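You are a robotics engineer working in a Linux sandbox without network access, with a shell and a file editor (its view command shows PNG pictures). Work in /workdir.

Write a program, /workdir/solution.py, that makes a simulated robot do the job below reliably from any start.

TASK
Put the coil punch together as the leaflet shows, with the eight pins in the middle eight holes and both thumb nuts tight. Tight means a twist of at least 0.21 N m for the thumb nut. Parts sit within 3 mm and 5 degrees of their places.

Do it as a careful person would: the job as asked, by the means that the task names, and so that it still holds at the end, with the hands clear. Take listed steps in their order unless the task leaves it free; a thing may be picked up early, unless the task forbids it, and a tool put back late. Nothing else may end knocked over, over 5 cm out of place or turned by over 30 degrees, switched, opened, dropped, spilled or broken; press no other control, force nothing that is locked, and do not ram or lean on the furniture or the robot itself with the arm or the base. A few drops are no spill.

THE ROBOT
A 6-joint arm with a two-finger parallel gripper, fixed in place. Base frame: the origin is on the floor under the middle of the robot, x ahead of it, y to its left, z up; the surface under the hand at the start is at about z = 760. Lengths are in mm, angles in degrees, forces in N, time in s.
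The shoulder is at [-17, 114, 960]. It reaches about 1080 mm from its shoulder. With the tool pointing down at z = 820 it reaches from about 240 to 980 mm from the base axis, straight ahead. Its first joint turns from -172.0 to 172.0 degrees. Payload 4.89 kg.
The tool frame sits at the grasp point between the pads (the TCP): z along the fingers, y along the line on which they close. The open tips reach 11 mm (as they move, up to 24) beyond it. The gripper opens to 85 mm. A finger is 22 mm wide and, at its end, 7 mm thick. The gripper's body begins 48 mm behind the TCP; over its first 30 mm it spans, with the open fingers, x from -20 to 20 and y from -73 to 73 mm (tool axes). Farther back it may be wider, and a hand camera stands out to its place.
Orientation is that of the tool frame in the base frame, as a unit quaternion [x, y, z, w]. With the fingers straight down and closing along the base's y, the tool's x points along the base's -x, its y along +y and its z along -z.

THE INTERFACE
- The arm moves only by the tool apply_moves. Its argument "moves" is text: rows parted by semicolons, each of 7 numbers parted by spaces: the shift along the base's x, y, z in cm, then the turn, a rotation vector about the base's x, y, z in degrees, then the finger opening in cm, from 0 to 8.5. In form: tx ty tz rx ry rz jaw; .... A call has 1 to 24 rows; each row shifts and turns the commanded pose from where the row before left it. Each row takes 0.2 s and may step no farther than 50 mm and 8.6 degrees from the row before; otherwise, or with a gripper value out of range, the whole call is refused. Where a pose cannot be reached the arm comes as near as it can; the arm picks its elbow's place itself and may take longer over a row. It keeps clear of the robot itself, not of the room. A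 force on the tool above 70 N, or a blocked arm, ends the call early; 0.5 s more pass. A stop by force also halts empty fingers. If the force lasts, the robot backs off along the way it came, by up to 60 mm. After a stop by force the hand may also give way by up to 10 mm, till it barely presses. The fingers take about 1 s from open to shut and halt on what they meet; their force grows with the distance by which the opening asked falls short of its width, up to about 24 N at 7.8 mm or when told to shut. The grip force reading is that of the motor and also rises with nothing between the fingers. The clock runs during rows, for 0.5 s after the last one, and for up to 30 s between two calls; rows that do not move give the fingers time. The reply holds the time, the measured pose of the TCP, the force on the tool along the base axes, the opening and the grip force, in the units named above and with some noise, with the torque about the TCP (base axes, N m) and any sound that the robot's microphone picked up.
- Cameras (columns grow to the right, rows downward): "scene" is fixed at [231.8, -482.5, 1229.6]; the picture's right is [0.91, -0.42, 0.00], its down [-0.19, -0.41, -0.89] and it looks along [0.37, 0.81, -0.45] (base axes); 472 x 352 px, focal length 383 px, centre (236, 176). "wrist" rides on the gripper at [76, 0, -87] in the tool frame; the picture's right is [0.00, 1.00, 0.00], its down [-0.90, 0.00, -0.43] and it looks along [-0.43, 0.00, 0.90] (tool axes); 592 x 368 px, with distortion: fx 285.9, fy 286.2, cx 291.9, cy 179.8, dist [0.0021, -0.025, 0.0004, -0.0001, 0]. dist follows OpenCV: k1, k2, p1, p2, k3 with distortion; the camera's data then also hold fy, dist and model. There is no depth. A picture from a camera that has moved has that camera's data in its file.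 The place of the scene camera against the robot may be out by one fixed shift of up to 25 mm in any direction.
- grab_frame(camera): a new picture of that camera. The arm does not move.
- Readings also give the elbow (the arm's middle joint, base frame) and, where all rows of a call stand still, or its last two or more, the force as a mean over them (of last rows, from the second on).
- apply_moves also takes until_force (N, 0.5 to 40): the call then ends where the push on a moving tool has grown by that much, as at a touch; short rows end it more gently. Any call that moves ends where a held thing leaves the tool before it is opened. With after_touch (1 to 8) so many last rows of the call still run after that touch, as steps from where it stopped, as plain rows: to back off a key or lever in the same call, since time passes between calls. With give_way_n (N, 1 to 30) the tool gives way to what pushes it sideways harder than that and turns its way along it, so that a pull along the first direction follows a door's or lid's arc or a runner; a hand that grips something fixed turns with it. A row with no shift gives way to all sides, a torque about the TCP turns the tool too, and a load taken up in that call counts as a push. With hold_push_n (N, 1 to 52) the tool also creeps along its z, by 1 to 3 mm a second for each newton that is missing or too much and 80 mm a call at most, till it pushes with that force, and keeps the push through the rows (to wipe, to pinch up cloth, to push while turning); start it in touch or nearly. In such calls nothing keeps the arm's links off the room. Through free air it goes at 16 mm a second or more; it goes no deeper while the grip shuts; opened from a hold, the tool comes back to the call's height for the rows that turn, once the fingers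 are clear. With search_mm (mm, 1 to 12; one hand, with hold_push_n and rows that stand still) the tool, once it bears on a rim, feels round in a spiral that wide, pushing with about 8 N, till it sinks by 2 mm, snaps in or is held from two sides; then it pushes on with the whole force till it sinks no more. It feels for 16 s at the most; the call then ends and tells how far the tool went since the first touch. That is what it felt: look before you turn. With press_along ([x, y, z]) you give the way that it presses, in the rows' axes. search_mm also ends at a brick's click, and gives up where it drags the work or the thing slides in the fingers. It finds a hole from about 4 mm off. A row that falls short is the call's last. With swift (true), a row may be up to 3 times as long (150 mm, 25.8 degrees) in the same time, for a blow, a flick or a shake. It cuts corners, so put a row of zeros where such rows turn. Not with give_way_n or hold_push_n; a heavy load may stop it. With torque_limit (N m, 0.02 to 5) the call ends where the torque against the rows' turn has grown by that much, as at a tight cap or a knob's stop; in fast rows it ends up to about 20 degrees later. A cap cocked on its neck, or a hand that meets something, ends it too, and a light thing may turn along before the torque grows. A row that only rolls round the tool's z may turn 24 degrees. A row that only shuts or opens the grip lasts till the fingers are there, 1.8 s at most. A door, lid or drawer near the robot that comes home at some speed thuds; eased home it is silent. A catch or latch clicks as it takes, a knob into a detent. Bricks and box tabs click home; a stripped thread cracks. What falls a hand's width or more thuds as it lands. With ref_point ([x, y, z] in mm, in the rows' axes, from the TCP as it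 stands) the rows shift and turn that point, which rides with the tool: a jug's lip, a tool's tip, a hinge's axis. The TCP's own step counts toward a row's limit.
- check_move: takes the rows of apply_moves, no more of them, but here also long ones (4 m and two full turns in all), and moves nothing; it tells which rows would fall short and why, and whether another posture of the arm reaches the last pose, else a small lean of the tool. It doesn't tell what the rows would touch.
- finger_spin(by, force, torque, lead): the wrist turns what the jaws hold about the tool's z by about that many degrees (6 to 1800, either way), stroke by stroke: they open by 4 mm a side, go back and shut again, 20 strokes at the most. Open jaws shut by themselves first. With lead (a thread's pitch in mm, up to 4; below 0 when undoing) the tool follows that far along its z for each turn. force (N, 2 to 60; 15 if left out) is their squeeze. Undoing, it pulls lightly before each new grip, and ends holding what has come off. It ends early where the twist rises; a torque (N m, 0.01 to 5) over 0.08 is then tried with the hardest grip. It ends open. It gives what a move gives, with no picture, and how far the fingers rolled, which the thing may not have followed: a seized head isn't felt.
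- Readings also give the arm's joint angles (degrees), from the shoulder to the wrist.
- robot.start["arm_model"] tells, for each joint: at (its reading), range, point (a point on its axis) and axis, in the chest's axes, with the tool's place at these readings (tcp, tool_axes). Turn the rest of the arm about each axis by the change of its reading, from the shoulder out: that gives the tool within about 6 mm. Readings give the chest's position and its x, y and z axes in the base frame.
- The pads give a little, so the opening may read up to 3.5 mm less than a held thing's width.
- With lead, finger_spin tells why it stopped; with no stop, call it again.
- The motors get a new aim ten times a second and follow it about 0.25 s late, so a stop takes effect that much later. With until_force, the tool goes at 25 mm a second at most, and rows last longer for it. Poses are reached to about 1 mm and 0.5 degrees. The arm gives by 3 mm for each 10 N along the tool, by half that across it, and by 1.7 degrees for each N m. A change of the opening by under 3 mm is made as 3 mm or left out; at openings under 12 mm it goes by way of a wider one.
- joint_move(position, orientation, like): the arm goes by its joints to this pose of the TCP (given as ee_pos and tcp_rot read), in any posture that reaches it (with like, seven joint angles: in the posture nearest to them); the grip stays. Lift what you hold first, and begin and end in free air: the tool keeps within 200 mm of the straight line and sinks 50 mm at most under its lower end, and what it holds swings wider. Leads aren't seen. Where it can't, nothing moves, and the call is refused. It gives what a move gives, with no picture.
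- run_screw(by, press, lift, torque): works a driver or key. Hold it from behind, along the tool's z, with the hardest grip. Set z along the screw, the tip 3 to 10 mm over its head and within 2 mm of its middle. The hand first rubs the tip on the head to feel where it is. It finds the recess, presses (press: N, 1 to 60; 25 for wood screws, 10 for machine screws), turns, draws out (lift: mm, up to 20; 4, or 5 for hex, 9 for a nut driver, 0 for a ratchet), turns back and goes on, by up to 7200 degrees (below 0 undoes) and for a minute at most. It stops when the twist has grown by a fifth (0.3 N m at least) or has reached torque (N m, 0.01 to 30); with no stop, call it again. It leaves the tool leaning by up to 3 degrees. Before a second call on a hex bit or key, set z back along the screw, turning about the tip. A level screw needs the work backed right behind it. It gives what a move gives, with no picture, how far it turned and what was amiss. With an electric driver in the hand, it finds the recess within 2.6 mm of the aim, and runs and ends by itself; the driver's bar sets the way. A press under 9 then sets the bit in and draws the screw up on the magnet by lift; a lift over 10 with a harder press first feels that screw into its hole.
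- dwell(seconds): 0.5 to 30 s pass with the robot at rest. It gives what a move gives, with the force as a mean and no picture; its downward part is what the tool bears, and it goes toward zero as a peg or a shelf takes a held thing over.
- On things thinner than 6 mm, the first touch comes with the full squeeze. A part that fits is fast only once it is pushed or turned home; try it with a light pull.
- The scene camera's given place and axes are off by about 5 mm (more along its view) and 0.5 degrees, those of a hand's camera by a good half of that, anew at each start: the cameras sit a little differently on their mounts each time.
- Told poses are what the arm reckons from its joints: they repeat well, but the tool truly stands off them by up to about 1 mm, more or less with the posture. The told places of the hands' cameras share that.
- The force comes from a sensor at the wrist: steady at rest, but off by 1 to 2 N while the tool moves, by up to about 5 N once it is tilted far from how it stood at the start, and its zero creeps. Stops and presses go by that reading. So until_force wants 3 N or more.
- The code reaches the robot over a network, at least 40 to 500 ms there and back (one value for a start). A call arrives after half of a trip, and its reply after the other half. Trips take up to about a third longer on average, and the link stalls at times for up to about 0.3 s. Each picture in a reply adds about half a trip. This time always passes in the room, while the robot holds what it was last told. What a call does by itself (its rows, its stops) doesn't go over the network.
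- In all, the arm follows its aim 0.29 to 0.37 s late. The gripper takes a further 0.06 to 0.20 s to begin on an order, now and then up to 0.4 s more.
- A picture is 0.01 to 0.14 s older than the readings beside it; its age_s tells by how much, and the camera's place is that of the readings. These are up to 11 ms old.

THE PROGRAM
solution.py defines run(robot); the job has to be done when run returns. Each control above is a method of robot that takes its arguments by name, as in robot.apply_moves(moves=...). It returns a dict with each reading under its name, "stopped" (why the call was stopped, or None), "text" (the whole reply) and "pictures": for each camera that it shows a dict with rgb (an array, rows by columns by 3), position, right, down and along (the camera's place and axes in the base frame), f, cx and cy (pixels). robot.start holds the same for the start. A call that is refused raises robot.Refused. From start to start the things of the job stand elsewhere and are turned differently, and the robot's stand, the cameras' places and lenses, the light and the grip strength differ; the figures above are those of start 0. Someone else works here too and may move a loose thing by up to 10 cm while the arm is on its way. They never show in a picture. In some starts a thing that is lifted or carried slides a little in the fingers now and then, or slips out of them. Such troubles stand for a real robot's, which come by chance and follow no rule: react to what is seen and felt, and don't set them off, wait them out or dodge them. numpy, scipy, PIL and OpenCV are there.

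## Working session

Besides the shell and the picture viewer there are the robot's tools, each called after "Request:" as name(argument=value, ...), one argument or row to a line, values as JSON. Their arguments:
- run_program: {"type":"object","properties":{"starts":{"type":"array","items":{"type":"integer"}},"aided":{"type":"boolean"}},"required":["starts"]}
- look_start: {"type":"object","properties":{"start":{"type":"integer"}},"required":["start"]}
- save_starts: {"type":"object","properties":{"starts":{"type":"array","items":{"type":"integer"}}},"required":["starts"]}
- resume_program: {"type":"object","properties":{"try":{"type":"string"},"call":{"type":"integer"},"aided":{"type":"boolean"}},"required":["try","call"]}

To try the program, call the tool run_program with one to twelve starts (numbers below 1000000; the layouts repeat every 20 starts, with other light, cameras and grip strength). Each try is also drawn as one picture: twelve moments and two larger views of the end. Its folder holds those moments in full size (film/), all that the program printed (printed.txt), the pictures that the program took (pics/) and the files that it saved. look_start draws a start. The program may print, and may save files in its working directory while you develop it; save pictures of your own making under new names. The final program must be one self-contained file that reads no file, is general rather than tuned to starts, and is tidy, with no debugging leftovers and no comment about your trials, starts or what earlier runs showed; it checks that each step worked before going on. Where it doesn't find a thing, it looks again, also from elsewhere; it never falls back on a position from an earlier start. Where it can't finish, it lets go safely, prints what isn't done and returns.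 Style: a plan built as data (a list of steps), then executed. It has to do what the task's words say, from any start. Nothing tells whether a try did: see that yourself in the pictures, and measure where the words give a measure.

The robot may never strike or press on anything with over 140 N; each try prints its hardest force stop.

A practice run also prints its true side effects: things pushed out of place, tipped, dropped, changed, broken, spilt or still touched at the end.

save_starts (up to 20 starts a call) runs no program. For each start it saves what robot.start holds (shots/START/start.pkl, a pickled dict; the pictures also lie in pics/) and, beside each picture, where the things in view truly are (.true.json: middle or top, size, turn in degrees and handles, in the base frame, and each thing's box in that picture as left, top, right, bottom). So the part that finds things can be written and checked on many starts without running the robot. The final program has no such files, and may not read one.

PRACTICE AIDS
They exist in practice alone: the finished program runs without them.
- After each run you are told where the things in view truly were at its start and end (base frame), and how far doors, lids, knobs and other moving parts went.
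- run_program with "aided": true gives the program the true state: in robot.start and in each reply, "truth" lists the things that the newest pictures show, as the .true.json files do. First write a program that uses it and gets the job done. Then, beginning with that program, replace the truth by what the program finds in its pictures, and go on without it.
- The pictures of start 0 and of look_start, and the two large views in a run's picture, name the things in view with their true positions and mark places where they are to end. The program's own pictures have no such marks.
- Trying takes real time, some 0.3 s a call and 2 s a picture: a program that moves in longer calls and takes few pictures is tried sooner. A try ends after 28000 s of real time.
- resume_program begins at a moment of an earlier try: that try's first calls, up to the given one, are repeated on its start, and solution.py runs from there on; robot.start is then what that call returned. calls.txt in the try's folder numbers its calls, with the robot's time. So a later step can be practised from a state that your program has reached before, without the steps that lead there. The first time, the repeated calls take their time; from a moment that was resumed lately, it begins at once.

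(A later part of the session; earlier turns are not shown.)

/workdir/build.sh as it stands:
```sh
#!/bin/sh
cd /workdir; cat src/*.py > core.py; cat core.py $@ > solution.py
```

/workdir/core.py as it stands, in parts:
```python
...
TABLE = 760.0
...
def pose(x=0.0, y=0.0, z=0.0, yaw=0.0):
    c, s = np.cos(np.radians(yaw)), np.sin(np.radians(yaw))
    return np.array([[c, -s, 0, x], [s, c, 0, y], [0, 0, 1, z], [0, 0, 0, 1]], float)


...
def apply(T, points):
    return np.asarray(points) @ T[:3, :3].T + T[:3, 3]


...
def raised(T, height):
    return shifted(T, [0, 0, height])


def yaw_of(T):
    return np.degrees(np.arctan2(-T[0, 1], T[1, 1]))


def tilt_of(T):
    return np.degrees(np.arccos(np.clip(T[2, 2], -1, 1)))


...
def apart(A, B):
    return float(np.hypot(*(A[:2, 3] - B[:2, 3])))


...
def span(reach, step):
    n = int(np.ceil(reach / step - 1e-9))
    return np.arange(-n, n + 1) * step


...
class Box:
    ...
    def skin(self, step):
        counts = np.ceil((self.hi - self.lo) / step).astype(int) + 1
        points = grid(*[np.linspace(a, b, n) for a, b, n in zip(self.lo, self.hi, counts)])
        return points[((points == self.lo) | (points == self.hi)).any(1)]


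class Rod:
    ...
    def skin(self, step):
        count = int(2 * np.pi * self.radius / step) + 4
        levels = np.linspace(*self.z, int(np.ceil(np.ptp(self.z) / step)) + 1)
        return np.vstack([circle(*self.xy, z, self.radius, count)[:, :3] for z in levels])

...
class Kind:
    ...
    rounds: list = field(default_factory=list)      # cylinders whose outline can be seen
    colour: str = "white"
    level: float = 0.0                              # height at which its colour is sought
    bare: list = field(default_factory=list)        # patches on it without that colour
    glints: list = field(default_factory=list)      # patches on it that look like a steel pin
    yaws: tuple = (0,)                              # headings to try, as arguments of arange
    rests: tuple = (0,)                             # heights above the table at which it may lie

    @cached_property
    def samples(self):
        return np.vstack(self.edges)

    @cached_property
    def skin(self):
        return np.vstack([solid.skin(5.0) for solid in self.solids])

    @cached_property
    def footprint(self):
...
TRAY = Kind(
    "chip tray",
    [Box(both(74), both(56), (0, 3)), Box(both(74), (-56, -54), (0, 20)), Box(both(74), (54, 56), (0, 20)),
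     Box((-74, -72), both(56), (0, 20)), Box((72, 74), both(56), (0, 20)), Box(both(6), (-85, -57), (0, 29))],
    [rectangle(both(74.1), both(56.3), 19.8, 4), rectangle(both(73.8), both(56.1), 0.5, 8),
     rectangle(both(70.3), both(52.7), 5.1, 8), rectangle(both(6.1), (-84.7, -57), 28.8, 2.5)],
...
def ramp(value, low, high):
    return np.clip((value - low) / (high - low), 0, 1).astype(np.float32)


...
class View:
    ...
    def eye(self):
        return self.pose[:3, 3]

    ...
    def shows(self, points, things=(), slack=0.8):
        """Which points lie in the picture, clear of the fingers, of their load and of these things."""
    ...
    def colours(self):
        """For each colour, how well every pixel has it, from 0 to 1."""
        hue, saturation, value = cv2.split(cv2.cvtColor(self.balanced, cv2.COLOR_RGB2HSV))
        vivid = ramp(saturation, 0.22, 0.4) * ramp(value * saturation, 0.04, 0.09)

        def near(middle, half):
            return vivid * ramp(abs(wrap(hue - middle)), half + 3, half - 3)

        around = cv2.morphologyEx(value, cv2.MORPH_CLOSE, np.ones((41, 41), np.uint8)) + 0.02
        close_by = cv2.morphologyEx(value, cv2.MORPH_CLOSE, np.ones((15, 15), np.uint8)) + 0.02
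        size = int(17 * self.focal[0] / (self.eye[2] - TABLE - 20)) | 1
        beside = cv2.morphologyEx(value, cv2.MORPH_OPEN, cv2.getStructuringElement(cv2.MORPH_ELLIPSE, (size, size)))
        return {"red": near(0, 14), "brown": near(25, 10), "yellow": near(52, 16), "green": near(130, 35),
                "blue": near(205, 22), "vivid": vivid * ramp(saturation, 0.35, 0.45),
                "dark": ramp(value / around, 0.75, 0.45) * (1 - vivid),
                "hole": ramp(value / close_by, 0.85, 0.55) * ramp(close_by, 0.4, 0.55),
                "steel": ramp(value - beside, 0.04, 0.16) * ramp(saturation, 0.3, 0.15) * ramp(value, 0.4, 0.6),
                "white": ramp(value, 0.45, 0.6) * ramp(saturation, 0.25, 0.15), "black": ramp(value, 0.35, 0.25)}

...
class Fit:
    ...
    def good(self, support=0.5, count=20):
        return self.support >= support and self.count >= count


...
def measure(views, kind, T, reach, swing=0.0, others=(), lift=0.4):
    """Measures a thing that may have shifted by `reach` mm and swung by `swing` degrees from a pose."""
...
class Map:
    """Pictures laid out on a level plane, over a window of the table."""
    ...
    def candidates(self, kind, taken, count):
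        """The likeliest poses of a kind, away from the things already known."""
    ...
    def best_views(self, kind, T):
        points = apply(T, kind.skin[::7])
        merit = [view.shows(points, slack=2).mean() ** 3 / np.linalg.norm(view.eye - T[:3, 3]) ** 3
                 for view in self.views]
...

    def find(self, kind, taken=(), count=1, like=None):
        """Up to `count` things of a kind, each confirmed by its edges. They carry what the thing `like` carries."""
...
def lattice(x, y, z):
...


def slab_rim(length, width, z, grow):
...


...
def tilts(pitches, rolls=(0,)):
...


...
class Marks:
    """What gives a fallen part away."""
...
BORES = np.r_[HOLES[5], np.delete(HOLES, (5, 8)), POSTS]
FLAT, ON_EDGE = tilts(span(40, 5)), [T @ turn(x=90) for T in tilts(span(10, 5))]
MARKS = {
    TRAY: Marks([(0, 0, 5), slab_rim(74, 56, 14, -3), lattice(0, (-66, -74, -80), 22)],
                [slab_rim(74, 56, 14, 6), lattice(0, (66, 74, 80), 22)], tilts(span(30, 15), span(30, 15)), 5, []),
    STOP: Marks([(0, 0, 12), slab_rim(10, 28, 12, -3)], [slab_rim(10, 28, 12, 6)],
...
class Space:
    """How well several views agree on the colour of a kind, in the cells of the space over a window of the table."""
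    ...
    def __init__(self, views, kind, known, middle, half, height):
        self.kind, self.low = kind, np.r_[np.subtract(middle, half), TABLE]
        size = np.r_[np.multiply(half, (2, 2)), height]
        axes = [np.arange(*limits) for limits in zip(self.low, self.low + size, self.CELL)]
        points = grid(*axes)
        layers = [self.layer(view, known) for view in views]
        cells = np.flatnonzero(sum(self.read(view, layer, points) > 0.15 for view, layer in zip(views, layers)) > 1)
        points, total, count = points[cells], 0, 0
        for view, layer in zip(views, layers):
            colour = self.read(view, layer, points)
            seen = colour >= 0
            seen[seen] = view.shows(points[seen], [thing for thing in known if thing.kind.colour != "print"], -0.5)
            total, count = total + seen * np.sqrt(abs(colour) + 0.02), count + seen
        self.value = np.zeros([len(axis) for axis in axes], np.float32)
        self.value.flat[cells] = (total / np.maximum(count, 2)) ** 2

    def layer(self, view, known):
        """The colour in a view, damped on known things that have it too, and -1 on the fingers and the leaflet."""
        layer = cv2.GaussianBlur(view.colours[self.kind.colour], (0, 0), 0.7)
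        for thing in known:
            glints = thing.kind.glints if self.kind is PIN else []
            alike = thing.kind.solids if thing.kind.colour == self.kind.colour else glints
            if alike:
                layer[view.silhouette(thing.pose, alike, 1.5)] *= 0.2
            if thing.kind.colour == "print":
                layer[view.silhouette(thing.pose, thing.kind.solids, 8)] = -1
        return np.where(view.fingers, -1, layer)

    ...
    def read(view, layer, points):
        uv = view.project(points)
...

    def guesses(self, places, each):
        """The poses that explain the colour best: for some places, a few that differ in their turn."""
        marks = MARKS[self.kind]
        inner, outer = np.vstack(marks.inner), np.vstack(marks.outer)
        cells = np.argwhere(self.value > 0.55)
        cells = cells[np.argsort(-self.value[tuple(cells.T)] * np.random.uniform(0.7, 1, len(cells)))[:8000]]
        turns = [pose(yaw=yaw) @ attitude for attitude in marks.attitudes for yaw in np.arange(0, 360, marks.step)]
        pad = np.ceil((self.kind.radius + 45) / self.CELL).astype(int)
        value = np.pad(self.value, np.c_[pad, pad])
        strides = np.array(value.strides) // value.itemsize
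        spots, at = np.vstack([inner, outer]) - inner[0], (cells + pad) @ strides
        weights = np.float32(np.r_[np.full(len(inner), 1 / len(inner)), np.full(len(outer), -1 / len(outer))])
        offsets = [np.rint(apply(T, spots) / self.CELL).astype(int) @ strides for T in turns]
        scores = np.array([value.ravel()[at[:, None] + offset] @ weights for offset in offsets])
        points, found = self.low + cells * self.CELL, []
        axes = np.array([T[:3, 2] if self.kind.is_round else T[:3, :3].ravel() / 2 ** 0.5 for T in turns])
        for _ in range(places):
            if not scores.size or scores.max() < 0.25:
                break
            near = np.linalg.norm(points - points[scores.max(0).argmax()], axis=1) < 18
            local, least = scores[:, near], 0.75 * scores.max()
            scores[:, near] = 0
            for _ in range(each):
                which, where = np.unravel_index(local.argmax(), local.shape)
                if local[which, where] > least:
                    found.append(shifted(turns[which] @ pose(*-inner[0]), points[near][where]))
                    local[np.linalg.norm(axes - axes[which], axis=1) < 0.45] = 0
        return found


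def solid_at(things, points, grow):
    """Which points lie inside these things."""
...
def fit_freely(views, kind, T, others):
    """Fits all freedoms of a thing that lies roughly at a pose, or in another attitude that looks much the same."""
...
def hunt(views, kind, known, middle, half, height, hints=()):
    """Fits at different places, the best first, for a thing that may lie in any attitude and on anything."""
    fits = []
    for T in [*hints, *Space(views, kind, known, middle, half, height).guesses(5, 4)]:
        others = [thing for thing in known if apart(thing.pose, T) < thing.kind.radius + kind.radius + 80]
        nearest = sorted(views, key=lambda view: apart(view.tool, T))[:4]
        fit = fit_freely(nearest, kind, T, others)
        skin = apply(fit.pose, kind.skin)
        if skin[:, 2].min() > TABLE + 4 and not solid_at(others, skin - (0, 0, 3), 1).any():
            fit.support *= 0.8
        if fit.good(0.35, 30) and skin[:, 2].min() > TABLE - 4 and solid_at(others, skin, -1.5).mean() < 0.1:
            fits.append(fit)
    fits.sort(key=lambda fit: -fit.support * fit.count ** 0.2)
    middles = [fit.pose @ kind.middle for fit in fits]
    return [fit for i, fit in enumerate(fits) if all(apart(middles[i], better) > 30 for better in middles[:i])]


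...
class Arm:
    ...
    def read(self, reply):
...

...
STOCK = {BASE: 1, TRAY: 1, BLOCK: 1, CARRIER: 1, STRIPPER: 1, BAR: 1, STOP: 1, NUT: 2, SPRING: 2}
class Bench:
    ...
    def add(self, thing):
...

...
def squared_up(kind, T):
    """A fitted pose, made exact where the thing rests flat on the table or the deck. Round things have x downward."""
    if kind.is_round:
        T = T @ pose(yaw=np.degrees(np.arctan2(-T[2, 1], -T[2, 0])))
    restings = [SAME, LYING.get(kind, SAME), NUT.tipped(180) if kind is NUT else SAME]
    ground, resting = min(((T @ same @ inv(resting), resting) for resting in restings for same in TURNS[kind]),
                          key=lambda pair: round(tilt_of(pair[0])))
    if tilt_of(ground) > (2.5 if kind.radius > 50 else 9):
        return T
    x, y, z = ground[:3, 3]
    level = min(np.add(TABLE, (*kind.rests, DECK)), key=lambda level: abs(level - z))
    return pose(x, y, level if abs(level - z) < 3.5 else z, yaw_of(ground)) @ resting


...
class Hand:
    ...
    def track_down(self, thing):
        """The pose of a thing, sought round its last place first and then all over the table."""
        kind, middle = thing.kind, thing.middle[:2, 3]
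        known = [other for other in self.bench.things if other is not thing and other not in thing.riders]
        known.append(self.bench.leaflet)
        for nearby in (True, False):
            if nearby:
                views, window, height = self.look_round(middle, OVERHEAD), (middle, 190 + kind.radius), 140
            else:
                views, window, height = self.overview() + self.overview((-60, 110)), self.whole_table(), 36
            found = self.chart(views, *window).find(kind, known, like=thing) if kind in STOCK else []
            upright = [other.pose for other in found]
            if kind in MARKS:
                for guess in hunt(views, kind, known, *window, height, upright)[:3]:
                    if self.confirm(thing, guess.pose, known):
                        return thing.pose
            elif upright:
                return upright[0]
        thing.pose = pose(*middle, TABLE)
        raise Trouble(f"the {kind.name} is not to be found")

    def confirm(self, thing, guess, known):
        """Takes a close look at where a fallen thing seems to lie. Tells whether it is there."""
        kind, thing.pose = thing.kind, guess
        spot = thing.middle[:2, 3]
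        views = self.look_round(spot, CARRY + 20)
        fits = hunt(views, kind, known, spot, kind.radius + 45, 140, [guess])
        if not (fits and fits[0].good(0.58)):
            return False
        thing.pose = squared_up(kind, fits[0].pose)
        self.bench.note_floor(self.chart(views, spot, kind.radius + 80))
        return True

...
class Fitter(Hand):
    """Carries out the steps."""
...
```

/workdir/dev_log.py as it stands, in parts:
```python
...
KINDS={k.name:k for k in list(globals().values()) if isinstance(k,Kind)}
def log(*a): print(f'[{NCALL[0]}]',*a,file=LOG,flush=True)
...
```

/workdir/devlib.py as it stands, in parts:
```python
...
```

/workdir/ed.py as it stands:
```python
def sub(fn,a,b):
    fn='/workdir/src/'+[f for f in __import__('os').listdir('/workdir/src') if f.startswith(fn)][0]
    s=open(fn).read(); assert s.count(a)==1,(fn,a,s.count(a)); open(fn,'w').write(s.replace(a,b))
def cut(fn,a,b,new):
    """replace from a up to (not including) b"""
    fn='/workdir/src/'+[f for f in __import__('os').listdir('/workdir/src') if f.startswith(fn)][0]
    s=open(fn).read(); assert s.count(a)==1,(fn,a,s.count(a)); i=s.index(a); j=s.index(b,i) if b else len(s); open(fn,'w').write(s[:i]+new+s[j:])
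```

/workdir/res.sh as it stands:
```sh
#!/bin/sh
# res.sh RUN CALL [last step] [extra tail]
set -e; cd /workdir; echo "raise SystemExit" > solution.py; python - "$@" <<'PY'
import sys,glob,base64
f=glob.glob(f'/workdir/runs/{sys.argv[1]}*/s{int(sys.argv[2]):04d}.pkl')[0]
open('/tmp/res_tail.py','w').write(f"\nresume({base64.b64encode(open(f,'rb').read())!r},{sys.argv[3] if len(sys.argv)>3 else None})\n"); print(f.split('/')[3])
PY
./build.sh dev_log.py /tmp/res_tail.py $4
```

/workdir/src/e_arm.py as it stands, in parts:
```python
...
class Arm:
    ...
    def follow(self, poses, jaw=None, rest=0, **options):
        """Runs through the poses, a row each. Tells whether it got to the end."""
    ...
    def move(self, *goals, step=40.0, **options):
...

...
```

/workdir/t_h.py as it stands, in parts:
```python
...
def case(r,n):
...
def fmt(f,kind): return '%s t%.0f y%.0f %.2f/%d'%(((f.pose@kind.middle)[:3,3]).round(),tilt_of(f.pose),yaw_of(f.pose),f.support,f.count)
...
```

View /workdir/v/s.png

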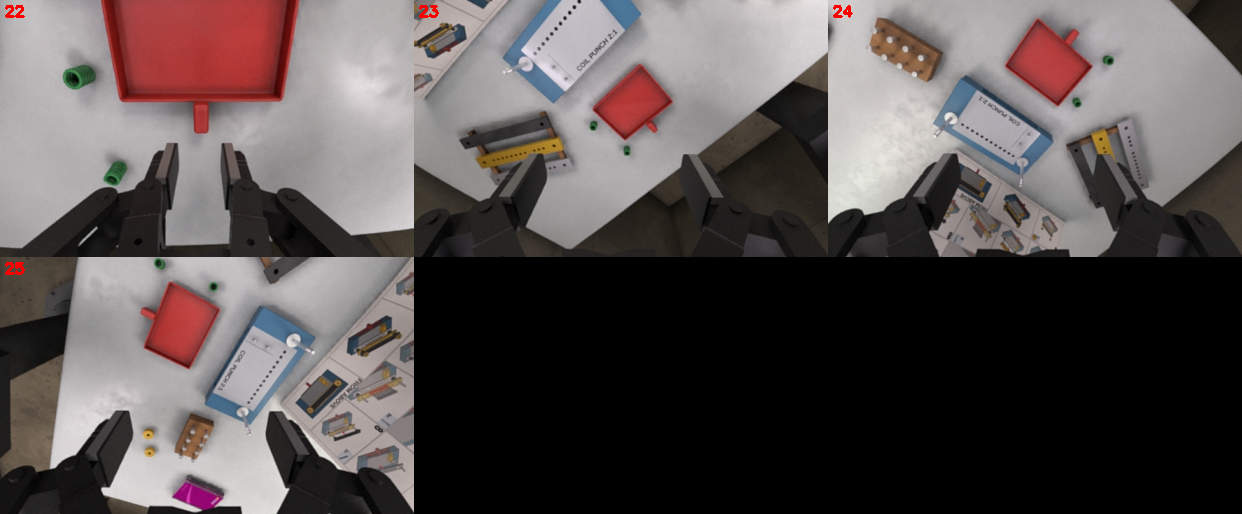

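```bash
cd /workdir; cat > t_x.py <<'E'
from t_h import *
import resource
for r,n in (('052_start102',23),('052_start93',25),('052_start93',58),('052_start93',51)):
    views,kind,known,mid,half,h,_=case(r,n)
    m=Map(views,np.subtract(mid,half),np.add(mid,half),known[-1])
    print(r,n,mid,half)
    for T,sc in m.candidates(kind,known,3):
        vs=m.best_views(kind,T); f=measure(vs,kind,T,10,5,(),2); f2=measure(vs,kind,T@pose(yaw=180),10,5,(),2)
        print(' cand',T[:2,3],yaw_of(T),round(sc,2),len(vs),fmt(f,kind),'flip',fmt(f2,kind))
    found=m.find(kind,known); print(' found',len(found))
    for T in [t.pose for t in found]+Space(views,kind,known,mid,half,h).guesses(5,4)[:8]:
        others=[t for t in known if apart(t.pose,T)<t.kind.radius+kind.radius+80]
        f=fit_freely(views,kind,T,others); print('  guess',(T@kind.middle)[:3,3],round(tilt_of(T)),round(yaw_of(T)),'->',fmt(f,kind),apply(f.pose,kind.skin)[:,2].min().round(1))
print(resource.getrusage(0).ru_maxrss/1e3)
E
OMP_NUM_THREADS=1 python t_x.py
```

```text
052_start102 23 [595.3 351.6] 282.80086206496145
 cand [538.5 360.8] -95.0 0.99 2 [538. 362. 771.] t0 y-94 0.81/468 flip [538. 362. 771.] t0 y86 0.72/468
 cand [526.5 382.8] 175.0 0.61 2 [521. 380. 771.] t0 y176 0.36/476 flip [521. 380. 771.] t0 y-4 0.36/474
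 cand [520.5 342.8] -5.000000000000009 0.61 2 [518. 346. 774.] t0 y-4 0.33/474 flip [518. 346. 774.] t0 y176 0.33/472
 found 1
  guess [537.9 361.7 774.5] 0 -94 -> [538. 362. 771.] t1 y-94 0.76/721 755.6
  guess [540.5 358.8 772.5] 0 -95 -> [539. 362. 771.] t4 y-93 0.69/738 751.8
  guess [540.5 358.8 772.5] 0 85 -> [539. 362. 770.] t4 y86 0.58/737 749.4
  guess [534.  359.  790.2] 15 -95 -> [537. 360. 773.] t5 y-94 0.64/707 751.6
  guess [534.5 352.  798.2] 30 90 -> [540. 353. 797.] t32 y88 0.32/696 741.7
  guess [534.5 352.  798.2] 30 -90 -> [540. 353. 797.] t32 y-92 0.34/698 741.8
  guess [536.9 353.5 798.2] 30 -95 -> [538. 359. 792.] t20 y-96 0.35/714 748.2
  guess [518.5 372.  789.2] 30 0 -> [525. 373. 789.] t20 y-4 0.20/709 747.2
  guess [517.2 362.4 789.2] 30 85 -> [521. 363. 785.] t19 y86 0.30/704 743.6
052_start93 25 [ 619.4 -259.9] 282.80086206496145
 cand [ 634.6 -192.7] 50.0 0.99 2 [ 634. -192.  771.] t0 y49 0.76/472 flip [ 634. -192.  771.] t0 y-131 0.76/472
 cand [ 630.6 -218.7] -45.000000000000014 0.62 2 [ 635. -217.  770.] t0 y-41 0.38/490 flip [ 635. -217.  770.] t0 y139 0.38/490
 cand [ 658.6 -184.7] 135.0 0.62 2 [ 659. -190.  772.] t0 y139 0.36/462 flip [ 659. -190.  771.] t0 y-41 0.35/471
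 found 1
  guess [ 633.7 -191.7  774.5] 0 49 -> [ 634. -192.  771.] t1 y49 0.71/709 755.0
  guess [ 632.6 -192.7  775.5] 0 50 -> [ 634. -192.  771.] t1 y49 0.71/709 755.0
  guess [ 632.6 -192.7  775.5] 0 -130 -> [ 634. -192.  770.] t1 y-131 0.69/711 754.8
  guess [ 634.4 -198.3  793.2] 15 50 -> [ 633. -194.  778.] t12 y50 0.42/721 746.6
  guess [ 632.7 -189.1  793.2] 15 50 -> [ 633. -192.  786.] t13 y50 0.41/669 753.6
  guess [ 632.2 -183.6  795.2] 30 40 -> [ 636. -187.  792.] t25 y46 0.34/708 745.6
  guess [ 631.2 -198.   795.2] 30 45 -> [ 628. -200.  793.] t29 y49 0.31/723 743.3
  guess [ 645.  -178.6  778.2] 15 50 -> [ 642. -182.  773.] t5 y49 0.47/722 751.0
  guess [ 645.  -178.6  778.2] 15 -130 -> [ 642. -182.  773.] t7 y-131 0.42/724 749.2
052_start93 58 [520.4 299.5] 282.80086206496145
 cand [519.6 300.7] 140.0 0.99 2 [520. 300. 770.] t0 y139 0.71/490 flip [520. 300. 769.] t0 y-41 0.58/488
 cand [545.6 298.7] 45.0 0.63 2 [546. 302. 769.] t0 y49 0.34/457 flip [545. 303. 771.] t0 y-131 0.33/457
 cand [511.6 324.7] -135.0 0.61 2 [515. 321. 774.] t0 y-131 0.27/472 flip [515. 321. 775.] t0 y48 0.30/472
 found 1
  guess [520.1 300.1 774.5] 0 139 -> [520. 300. 770.] t3 y139 0.72/724 753.0
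  guess [519.6 300.7 778.5] 0 140 -> [520. 300. 770.] t3 y139 0.71/724 752.9
  guess [519.6 300.7 778.5] 0 -40 -> [520. 300. 770.] t2 y-41 0.63/723 752.1
  guess [523.  302.9 795.9] 21 140 -> [520. 302. 793.] t17 y140 0.39/695 754.3
  guess [515.9 305.7 795.2] 30 -40 -> [516. 306. 783.] t27 y-40 0.40/671 733.7
  guess [515.9 305.7 795.2] 30 140 -> [515. 307. 781.] t19 y139 0.40/693 742.3
  guess [530.9 293.3 795.2] 30 -45 -> [531. 293. 791.] t30 y-44 0.30/673 741.3
  guess [514.3 290.6 786.2] 30 145 -> [516. 293. 783.] t13 y140 0.43/707 749.5
  guess [514.3 290.6 786.2] 30 -35 -> [516. 294. 782.] t13 y-40 0.39/701 752.8
052_start93 51 [ 630.6 -192.2] 137.80086206496145
 cand [ 634.8 -192. ] 50.0 0.98 2 [ 634. -192.  774.] t0 y49 0.79/473 flip [ 634. -192.  774.] t0 y-131 0.69/469
 cand [ 630.8 -218. ] -45.000000000000014 0.63 2 [ 635. -217.  774.] t0 y-41 0.35/454 flip [ 635. -217.  774.] t0 y139 0.36/455
 cand [ 658.8 -184. ] 135.0 0.62 2 [ 658. -190.  774.] t0 y139 0.36/441 flip [ 658. -190.  774.] t0 y-41 0.38/437
 found 1
  guess [ 633.7 -192.4  774.5] 0 49 -> [ 634. -192.  774.] t0 y49 0.71/707 759.2
  guess [ 634.8 -194.   778.5] 0 50 -> [ 634. -193.  773.] t1 y49 0.72/707 757.9
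  guess [ 634.8 -194.   778.5] 0 -130 -> [ 634. -193.  773.] t1 y-131 0.66/702 757.6
  guess [ 624.9 -192.4  789.2] 30 60 -> [ 629. -194.  785.] t15 y56 0.29/692 749.2
  guess [ 630.4 -187.   798.2] 30 40 -> [ 631. -186.  788.] t18 y46 0.25/674 747.7
  guess [ 639.8 -188.4  795.2] 30 -130 -> [ 636. -191.  789.] t15 y-131 0.34/688 755.1
  guess [ 629.7 -195.6  795.2] 30 50 -> [ 632. -193.  789.] t18 y51 0.29/678 751.9
  guess [ 642.4 -197.1  795.2] 30 50 -> [ 640. -194.  790.] t32 y44 0.33/703 733.2
  guess [ 647.4 -203.4  789.2] 30 -45 -> [ 649. -201.  783.] t17 y-43 0.21/687 745.4
754.052
```

```bash
cd /workdir; grep -n "colours\|balanced" src/*.py dev_log.py devlib.py | cut -c1-170; cat > t_mem.py <<'E'
from t_h import *
import resource
r='052_start93'; views,kind,known,mid,half,h,_=case(r,28)
kind=KINDS[sys.argv[1]]; known=[t for t in known if t.kind is not kind]
rss=lambda:round(resource.getrusage(0).ru_maxrss/1e3)
t=time.time(); print('start',rss())
found=Map(views,np.subtract(mid,half),np.add(mid,half),known[-1]).find(kind,known) if kind in STOCK else []; print('map',rss(),round(time.time()-t))
fs=hunt(views,kind,known,mid,half,h,[f.pose for f in found]); print('hunt',rss(),round(time.time()-t),[fmt(f,kind) for f in fs[:3]])
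E
for k in "chip tray" "pressure bar"; do OMP_NUM_THREADS=1 python t_mem.py "$k"; done
```

```text
src/a_head.py:4:middle of its underside. Parts are found by their colours in pictures of the hand camera and then
src/c_view.py:80:    def balanced(self):
src/c_view.py:89:    def colours(self):
src/c_view.py:91:        hue, saturation, value = cv2.split(cv2.cvtColor(self.balanced, cv2.COLOR_RGB2HSV))
src/c_view.py:245:            light = sample(view.colours["steel"], uv.reshape(len(trials), -1, 2))
src/c_view.py:309:    lights = [cv2.GaussianBlur(np.minimum(view.balanced.min(2), 1), (0, 0), 2.5) for view in views]
src/d1_find.py:38:                layer[window] = sample(view.colours[colour], view.project(points[window]))
src/d1_find.py:55:            marked = np.maximum(view.colours["vivid"], view.colours["black"])[pixels]
src/d1_find.py:56:            votes[cells] += weight[cells, None] * np.c_[view.colours["white"][pixels], marked, np.ones(len(cells))]
src/d2_hunt.py:74:        layer = cv2.GaussianBlur(view.colours[self.kind.colour], (0, 0), 0.7)
src/f_bench.py:61:        return cKDTree(np.vstack(points), balanced_tree=False)
start 141
map 466 5
hunt 1019 38 ['[ 628. -198.  772.] t1 y-131 0.61/392']
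start 141
map 466 6
hunt 1019 62 ['[722. 564. 782.] t0 y124 0.72/753']
```

```bash
cd /workdir; python - <<'E'
from ed import *
sub('c','''    @cached_property
    def balanced(self):''','''    def balanced(self):''')
sub('c','''    def colours(self):
        """For each colour, how well every pixel has it, from 0 to 1."""
        hue, saturation, value = cv2.split(cv2.cvtColor(self.balanced, cv2.COLOR_RGB2HSV))''','''    def palette(self):
        """For each colour, how well every pixel has it, from 0 to 255."""
        hue, saturation, value = cv2.split(cv2.cvtColor(self.balanced(), cv2.COLOR_RGB2HSV))''')
cut('c','''        return {"red": near(0, 14)''','''    @cached_property
    def slopes''','''        shares = {"red": near(0, 14), "brown": near(25, 10), "yellow": near(52, 16), "green": near(130, 35),
                  "blue": near(205, 22), "vivid": vivid * ramp(saturation, 0.35, 0.45),
                  "dark": ramp(value / around, 0.75, 0.45) * (1 - vivid),
                  "hole": ramp(value / close_by, 0.85, 0.55) * ramp(close_by, 0.4, 0.55),
                  "steel": ramp(value - beside, 0.04, 0.16) * ramp(saturation, 0.3, 0.15) * ramp(value, 0.4, 0.6),
                  "white": ramp(value, 0.45, 0.6) * ramp(saturation, 0.25, 0.15), "black": ramp(value, 0.35, 0.25)}
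        return {name: np.uint8(255 * share + 0.5) for name, share in shares.items()}

    def colour(self, name):
        """How well every pixel has that colour, from 0 to 1."""
        return self.palette[name] / np.float32(255)

''')
sub('c','view.colours["steel"]','view.colour("steel")')
sub('c','view.balanced.min(2)','view.balanced().min(2)')
sub('d1','view.colours[colour]','view.colour(colour)')
sub('d1','np.maximum(view.colours["vivid"], view.colours["black"])','np.maximum(view.colour("vivid"), view.colour("black"))')
sub('d1','view.colours["white"]','view.colour("white")')
sub('d2','view.colours[self.kind.colour]','view.colour(self.kind.colour)')
cut('d2','''        axes = [np.arange(*limits) for limits''','''    def layer(self, view, known):''','''        self.value = np.zeros(np.ceil(size / self.CELL).astype(int), np.float32)
        layers = [self.layer(view, known) for view in views]
        covers = [thing for thing in known if thing.kind.colour != "print"]
        for cells in np.array_split(np.arange(self.value.size), self.value.size // 150000 + 1):
            points = self.low + np.c_[np.unravel_index(cells, self.value.shape)] * self.CELL
            likely = sum(self.read(view, layer, points) > 0.15 for view, layer in zip(views, layers)) > 1
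            cells, points, total, count = cells[likely], points[likely], 0, 0
            for view, layer in zip(views, layers) if likely.any() else ():
                colour = self.read(view, layer, points)
                seen = colour >= 0
                seen[seen] = view.shows(points[seen], covers, -0.5)
                total, count = total + seen * np.sqrt(abs(colour) + 0.02), count + seen
            self.value.flat[cells] = (total / np.maximum(count, 2)) ** 2

''')
sub('d2','''        value = np.pad(self.value, np.c_[pad, pad])
        strides = np.array(value.strides) // value.itemsize
''','''        value = np.pad(np.uint8(250 * self.value), np.c_[pad, pad])
        strides = np.array(value.strides)
''')
sub('d2','''np.full(len(outer), -1 / len(outer))])
''','''np.full(len(outer), -1 / len(outer))]) / 250
''')
sub('d2','''        scores = np.array([value.ravel()[at[:, None] + offset] @ weights for offset in offsets])
''','''        scores = np.zeros((len(turns), len(cells)), np.float32)
        for row, offset in zip(scores, offsets):
            row[:] = value.ravel()[at[:, None] + offset] @ weights
''')
sub('d2','''    TRAY: Marks([(0, 0, 5), slab_rim(74, 56, 14, -3), lattice(0, (-66, -74, -80), 22)],
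                [slab_rim(74, 56, 14, 6), lattice(0, (66, 74, 80), 22)], tilts(span(30, 15), span(30, 15)), 5, []),''','''    TRAY: Marks([(0, 0, 5), slab_rim(74, 56, 14, -3), lattice(span(2, 2), -TAB, 22)],
                [slab_rim(74, 56, 14, 6), lattice(span(2, 2), TAB, 22)], tilts(span(30, 15), span(30, 15)), 5, []),''')
sub('d2','''FLAT, ON_EDGE =''','''TAB = np.arange(66, 82, 3)      # where the tray's handle stands out
FLAT, ON_EDGE =''')
sub('d2','''        if fit.good(0.35, 30) and skin[:, 2].min() > TABLE - 4 and solid_at(others, skin, -1.5).mean() < 0.1:
''','''        slack = 0.02 * (nearest[0].eye[2] - TABLE)
        if fit.good(0.35, 30) and skin[:, 2].min() > TABLE - slack and solid_at(others, skin, -1.5).mean() < 0.1:
''')
E
./build.sh; for k in "chip tray" "pressure bar" "punch pin"; do OMP_NUM_THREADS=1 python t_mem.py "$k"; done; OMP_NUM_THREADS=1 python t_h.py 052_start102 052_start93:25,48,51,58,81,104,127; awk 'length>120' core.py
```

```text
start 141
map 269 5
hunt 381 31 ['[ 633. -192.  770.] t2 y49 0.72/445']
start 141
map 269 4
hunt 437 51 ['[722. 564. 782.] t0 y124 0.72/753', '[693. 553. 783.] t146 y-56 0.61/359']
start 141
map 141 0
hunt 291 19 ['[594. 540. 785.] t83 y-63 0.48/224', '[625. 495. 784.] t82 y132 0.48/224', '[660. 446. 782.] t65 y139 0.42/232']
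052_start102 23 chip tray 3 v 14.7s TRUE {} 
     [538. 362. 771.] t1 y-94 0.75/721
052_start93 25 chip tray 3 v 14.1s TRUE {} 
     [ 634. -192.  771.] t1 y49 0.72/709
052_start93 48 chip tray 3 v 16.0s TRUE {} 
     [ 634. -192.  771.] t1 y49 0.73/709
052_start93 51 chip tray 3 v 18.1s TRUE {} 
     [ 633. -192.  774.] t2 y49 0.66/707
052_start93 58 chip tray 3 v 14.5s TRUE {} 
     [520. 300. 770.] t3 y139 0.71/724
052_start93 81 chip tray 3 v 14.7s TRUE {} 
     [520. 300. 770.] t3 y139 0.73/724
052_start93 104 chip tray 3 v 16.1s TRUE {} 
     [520. 300. 770.] t4 y139 0.74/724
052_start93 127 chip tray 3 v 13.5s TRUE {} 
     [520. 300. 774.] t1 y139 0.77/694
```

```bash
cd /workdir; python - <<'E'
from ed import *
sub('f','''    if tilt_of(ground) > (2.5 if kind.radius > 50 else 9):''','''    if tilt_of(ground) > (2.5 if kind.is_long else 4.5 if kind is TRAY else 9):''')
sub('g','''                    if self.confirm(thing, guess.pose, known):
''','''                    likely = any(apart(guess.pose, T) < 10 for T in upright)
                    if self.confirm(thing, guess.pose, known, 0.48 if likely else 0.58):
''')
sub('g','def confirm(self, thing, guess, known):','def confirm(self, thing, guess, known, support):')
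sub('g','fits[0].good(0.58)','fits[0].good(support)')
E
ls runs/052_start98/s0*; cat > dev_x1.py <<'E'

def _sd(self, seat):
    for o in (dict(search_mm=2,until_force=25),dict(search_mm=1),dict(search_mm=2),dict(search_mm=2,until_force=25),dict(search_mm=1)):
        self.arm.move(raised(seat,55)@inv(self.hold),step=5,until_force=20)
        t=self.arm.reply['time_s']
        try: self.arm.follow([], rest=3, hold_push_n=8, **o)
        except Exception as e: log('REFUSED',e); continue
        log('TEXT',round(self.arm.reply['time_s']-t),self.arm.reply['text'][:420].replace('\n',' | '))
        self.arm.aim=self.arm.pose
Fitter.slide_down=_sd
E
n=$(grep "==  3 " runs/052_start98/log.txt | head -1 | sed 's/\[\([0-9]*\)\].*/\1/'); echo $n; ./res.sh 052_start98 $n 4 dev_x1.py
```

```text
runs/052_start98/s0000.pkl
runs/052_start98/s0035.pkl
runs/052_start98/s0095.pkl
runs/052_start98/s0125.pkl
runs/052_start98/s0165.pkl
runs/052_start98/s0197.pkl
runs/052_start98/s0227.pkl
runs/052_start98/s0283.pkl
runs/052_start98/s0316.pkl
runs/052_start98/s0359.pkl
runs/052_start98/s0388.pkl
runs/052_start98/s0413.pkl
runs/052_start98/s0456.pkl
runs/052_start98/s0482.pkl
runs/052_start98/s0504.pkl
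runs/052_start98/s0529.pkl
runs/052_start98/s0561.pkl
runs/052_start98/s0593.pkl
runs/052_start98/s0626.pkl
125
052_start98
```

Request:
resume_program(
  try="052_start98",
  call=125,
)

```text
start 98: the program ran to its end; ended at 338 s after 42 calls; force stops 3, the hardest at 73 N; side effects: none; picture: runs/053_start98/film.png
truly, at the start (base frame, mm): punch base middle [550.0, 101.0, 823.0], turned -20.0 degrees; chip tray middle [910.0, -126.0, 775.0], turned 148.0 degrees; paper stop middle [757.0, -123.0, 770.0], turned -124.0 degrees; stripper plate middle [564.0, 449.0, 777.0], turned -108.0 degrees; pin carrier middle [626.0, 429.0, 780.0], turned -108.0 degrees; pressure bar middle [688.0, 409.0, 784.0], turned -108.0 degrees; punch pin middle [648.0, -47.0, 790.0], turned -113.0 degrees; punch pin middle [637.0, -75.0, 790.0], turned -113.0 degrees; punch pin middle [625.0, -102.0, 790.0], turned -113.0 degrees; punch pin middle [614.0, -130.0, 790.0], turned -113.0 degrees; punch pin middle [682.0, -61.0, 790.0], turned -113.0 degrees; punch pin middle [670.0, -89.0, 790.0], turned -113.0 degrees; punch pin middle [658.0, -116.0, 790.0], turned -113.0 degrees; punch pin middle [647.0, -144.0, 790.0], turned -113.0 degrees; die spring middle [563.0, -61.0, 772.0], turned -124.0 degrees; die spring middle [440.0, -154.0, 772.0], turned 151.0 degrees
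truly, at the end (base frame, mm): punch base middle [550.0, 101.0, 823.0], turned -20.0 degrees; chip tray middle [541.0, 76.0, 783.0], turned -21.0 degrees; paper stop middle [480.0, 93.0, 810.0], turned -20.0 degrees; stripper plate middle [559.0, 124.0, 806.0], turned -20.0 degrees; pin carrier middle [626.0, 429.0, 780.0], turned -108.0 degrees; pressure bar middle [688.0, 409.0, 784.0], turned -108.0 degrees; punch pin middle [648.0, -47.0, 790.0], turned -113.0 degrees; punch pin middle [637.0, -75.0, 790.0], turned -113.0 degrees; punch pin middle [625.0, -102.0, 790.0], turned -113.0 degrees; punch pin middle [614.0, -130.0, 790.0], turned -113.0 degrees; punch pin middle [682.0, -61.0, 790.0], turned -113.0 degrees; punch pin middle [670.0, -89.0, 790.0], turned -113.0 degrees; punch pin middle [658.0, -116.0, 790.0], turned -113.0 degrees; punch pin middle [647.0, -144.0, 790.0], turned -113.0 degrees; die spring middle [599.0, -219.0, 772.0], turned -142.0 degrees; die spring middle [440.0, -154.0, 772.0], turned 151.0 degrees
The coil punch is put together.
```

```bash
cd /workdir; grep "TEXT\|REFUSED\|search_mm" runs/053_start98/log.txt | cut -c1-520
```

```text
[154]   move 0 {'hold_push_n': 8, 'search_mm': 2, 'until_force': 25} STOP row 3: it sank and bears again, or is held from two sides z 64.3 F [-0.7 -0.3 -3.9] M [ 0.05 -0.19  0.01] w 34.1
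[154] TEXT 10 time_s: 273.2 | ee_pos: [557.9, 125.5, 824.3] | tcp_rot: [0.173, 0.985, -0.005, 0.009] | wrist_force: [-0.7, -0.3, -3.9] | mean force: [-1.29, -0.2, 0.75] | wrist_torque: [0.05, -0.19, 0.01] | width: 34.1 | finger_force: 23.5 | joint angles: [-0.7, 18.9, 0.0, 120.5, 140.2, 90.7, 19.3] | elbow: [197.1, 5.0, 1361.9] | joints allow a turn about the tool's z of: [150.0, -190.0] | the tool went since the first touch: [-1.1, 0.8, -0.7] | chest po
[156]   move 0 {'hold_push_n': 8, 'search_mm': 1} STOP None z 63.7 F [1.8 1.1 3.3] M [-0.02 -0.14 -0.27] w 34.1
[156] TEXT 21 time_s: 297.7 | ee_pos: [559.1, 124.8, 823.7] | tcp_rot: [0.171, 0.985, -0.002, 0.005] | wrist_force: [1.8, 1.1, 3.3] | mean force: [-1.29, -0.46, 2.61] | wrist_torque: [-0.02, -0.14, -0.27] | width: 34.1 | finger_force: 24.0 | joint angles: [-0.9, 19.1, 0.0, 120.2, 139.7, 90.3, 18.8] | elbow: [199.2, 5.0, 1362.1] | joints allow a turn about the tool's z of: [150.0, -190.0] | the tool went since the first touch: [-0.1, 0.1, -0.5] | chest po
[158]   move 0 {'hold_push_n': 8, 'search_mm': 2} STOP row 3: the force on the tool passed its limit at 70 N (the readings ar z 63.8 F [-1.1 -0.7 -3.2] M [ 0.14 -0.15  0.01] w 34.1
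[158] TEXT 9 time_s: 310.1 | ee_pos: [557.4, 124.7, 823.8] | tcp_rot: [0.178, 0.984, 0.002, 0.003] | wrist_force: [-1.1, -0.7, -3.2] | mean force: [-0.31, -0.62, 0.38] | wrist_torque: [0.14, -0.15, 0.01] | width: 34.1 | finger_force: 23.5 | joint angles: [-1.2, 18.8, 0.0, 120.5, 139.7, 89.8, 19.3] | elbow: [196.9, 4.1, 1361.9] | joints allow a turn about the tool's z of: [150.0, -190.0] | the tool went since the first touch: [-1.0, -0.4, -0.1] | chest p
[160]   move 0 {'hold_push_n': 8, 'search_mm': 2, 'until_force': 25} STOP row 3: the force on the tool passed its limit at 73 N (the readings ar z 63.3 F [-1.  -0.4 -3.2] M [ 0.11 -0.15  0.  ] w 34.1
[160] TEXT 8 time_s: 321.1 | ee_pos: [558.4, 125.3, 823.3] | tcp_rot: [0.176, 0.984, -0.001, 0.0] | wrist_force: [-1.0, -0.4, -3.2] | mean force: [-2.42, -0.1, -0.64] | wrist_torque: [0.11, -0.15, 0.0] | width: 34.1 | finger_force: 24.0 | joint angles: [-1.0, 19.1, 0.0, 119.9, 139.1, 90.1, 19.3] | elbow: [199.0, 5.0, 1362.0] | joints allow a turn about the tool's z of: [150.0, -190.0] | the tool went since the first touch: [0.1, 1.2, -0.1] | chest posit
[162]   move 0 {'hold_push_n': 8, 'search_mm': 1} STOP row 3: the force on the tool passed its limit at 70 N (the readings ar z 63.3 F [-3.2 -0.6 -0.7] M [ 0.09 -0.13 -0.04] w 34.1
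[162] TEXT 5 time_s: 329.6 | ee_pos: [558.5, 124.3, 823.3] | tcp_rot: [0.175, 0.985, 0.0, 0.001] | wrist_force: [-3.2, -0.6, -0.7] | mean force: [-1.75, -0.31, -2.95] | wrist_torque: [0.09, -0.13, -0.04] | width: 34.1 | finger_force: 23.7 | joint angles: [-1.1, 19.1, 0.0, 120.0, 139.2, 90.0, 19.1] | elbow: [199.0, 4.0, 1361.9] | joints allow a turn about the tool's z of: [150.0, -190.0] | chest position: [0.1, 0.1, 960.1] | chest axes: [[1.0, 0.0, 0.0],
```

```bash
cd /workdir; cat > dev_x1.py <<'E'

def _sd(self, seat):
    for n in (3,5,3,5,3,4,4,2,2):
        self.arm.move(raised(seat,62)@inv(self.hold),step=5,until_force=20)
        t=self.arm.reply['time_s']
        try: self.arm.follow([], rest=3, hold_push_n=n, search_mm=2)
        except Exception as e: log('REFUSED',e); continue
        log('TEXT',n,round(self.arm.reply['time_s']-t),self.arm.reply.get('the tool went since the first touch'))
        self.arm.aim=self.arm.pose
Fitter.slide_down=_sd
E
./res.sh 052_start98 125 4 dev_x1.py
```

```text
052_start98
```

Request:
resume_program(
  try="052_start98",
  call=125,
)

```text
start 98: the program ran to its end; ended at 480 s after 57 calls; force stops 0; side effects: none; picture: runs/054_start98/film.png
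truly, at the start (base frame, mm): punch base middle [550.0, 101.0, 823.0], turned -20.0 degrees; chip tray middle [910.0, -126.0, 775.0], turned 148.0 degrees; paper stop middle [757.0, -123.0, 770.0], turned -124.0 degrees; stripper plate middle [564.0, 449.0, 777.0], turned -108.0 degrees; pin carrier middle [626.0, 429.0, 780.0], turned -108.0 degrees; pressure bar middle [688.0, 409.0, 784.0], turned -108.0 degrees; punch pin middle [648.0, -47.0, 790.0], turned -113.0 degrees; punch pin middle [637.0, -75.0, 790.0], turned -113.0 degrees; punch pin middle [625.0, -102.0, 790.0], turned -113.0 degrees; punch pin middle [614.0, -130.0, 790.0], turned -113.0 degrees; punch pin middle [682.0, -61.0, 790.0], turned -113.0 degrees; punch pin middle [670.0, -89.0, 790.0], turned -113.0 degrees; punch pin middle [658.0, -116.0, 790.0], turned -113.0 degrees; punch pin middle [647.0, -144.0, 790.0], turned -113.0 degrees; die spring middle [563.0, -61.0, 772.0], turned -124.0 degrees; die spring middle [440.0, -154.0, 772.0], turned 151.0 degrees
truly, at the end (base frame, mm): punch base middle [550.0, 101.0, 823.0], turned -20.0 degrees; chip tray middle [542.0, 76.0, 783.0], turned -21.0 degrees; paper stop middle [480.0, 93.0, 810.0], turned -20.0 degrees; stripper plate middle [559.0, 125.0, 806.0], turned -20.0 degrees; pin carrier middle [626.0, 429.0, 780.0], turned -108.0 degrees; pressure bar middle [688.0, 409.0, 784.0], turned -108.0 degrees; punch pin middle [648.0, -47.0, 790.0], turned -113.0 degrees; punch pin middle [637.0, -75.0, 790.0], turned -113.0 degrees; punch pin middle [625.0, -102.0, 790.0], turned -113.0 degrees; punch pin middle [614.0, -130.0, 790.0], turned -113.0 degrees; punch pin middle [682.0, -61.0, 790.0], turned -113.0 degrees; punch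 pin middle [670.0, -89.0, 790.0], turned -113.0 degrees; punch pin middle [658.0, -116.0, 790.0], turned -113.0 degrees; punch pin middle [647.0, -144.0, 790.0], turned -113.0 degrees; die spring middle [599.0, -219.0, 772.0], turned -142.0 degrees; die spring middle [440.0, -154.0, 772.0], turned 151.0 degrees
The coil punch is put together.
```

```bash
cd /workdir; grep "TEXT\|REFUSED\|search_mm" runs/054_start98/log.txt | cut -c1-200
```

```text
[161]   move 0 {'hold_push_n': 3, 'search_mm': 2} STOP None z 83.9 F [ 1.9 -1.5 -2.9] M [-0.05 -0.3   0.03] w 34.1
[161] TEXT 3 10 [0.0, -0.8, -46.0]
[163]   move 0 {'hold_push_n': 5, 'search_mm': 2} STOP None z 73.1 F [-1.8 -0.2  5.4] M [ 0.04 -0.13 -0.02] w 0.0
[163] TEXT 5 18 [-1.2, 0.6, -22.2]
[165]   move 0 {'hold_push_n': 3, 'search_mm': 2} STOP None z 73.0 F [0.4 0.2 2.4] M [ 0.02 -0.21  0.01] w 0.0
[165] TEXT 3 25 [1.1, -2.1, 0.0]
[167]   move 0 {'hold_push_n': 5, 'search_mm': 2} STOP None z 73.0 F [-2.  -0.5  5.6] M [ 0.06 -0.14  0.01] w 0.0
[167] TEXT 5 23 [-1.8, -0.2, 0.0]
[169]   move 0 {'hold_push_n': 3, 'search_mm': 2} STOP None z 72.9 F [-2.4  0.   2.1] M [ 0.01 -0.23  0.  ] w 0.0
[169] TEXT 3 25 [0.3, 1.1, 0.0]
[171]   move 0 {'hold_push_n': 4, 'search_mm': 2} STOP None z 73.0 F [-2.2 -0.5  4.9] M [ 0.12 -0.13  0.01] w 0.0
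[171] TEXT 4 25 [-0.3, -0.3, 0.0]
[173]   move 0 {'hold_push_n': 4, 'search_mm': 2} STOP None z 73.0 F [-2.5 -0.4  4.9] M [ 0.1  -0.12  0.01] w 0.0
[173] TEXT 4 25 [1.1, 2.0, 0.0]
[175]   move 0 {'hold_push_n': 2, 'search_mm': 2} STOP None z 83.8 F [-0.7 -0.4 -0.3] M [ 0.08 -0.08  0.02] w 0.0
[175] TEXT 2 13 None
[177]   move 0 {'hold_push_n': 2, 'search_mm': 2} STOP None z 85.0 F [-1.  -0.6  0. ] M [ 0.12 -0.14  0.  ] w 0.0
[177] TEXT 2 13 None
```

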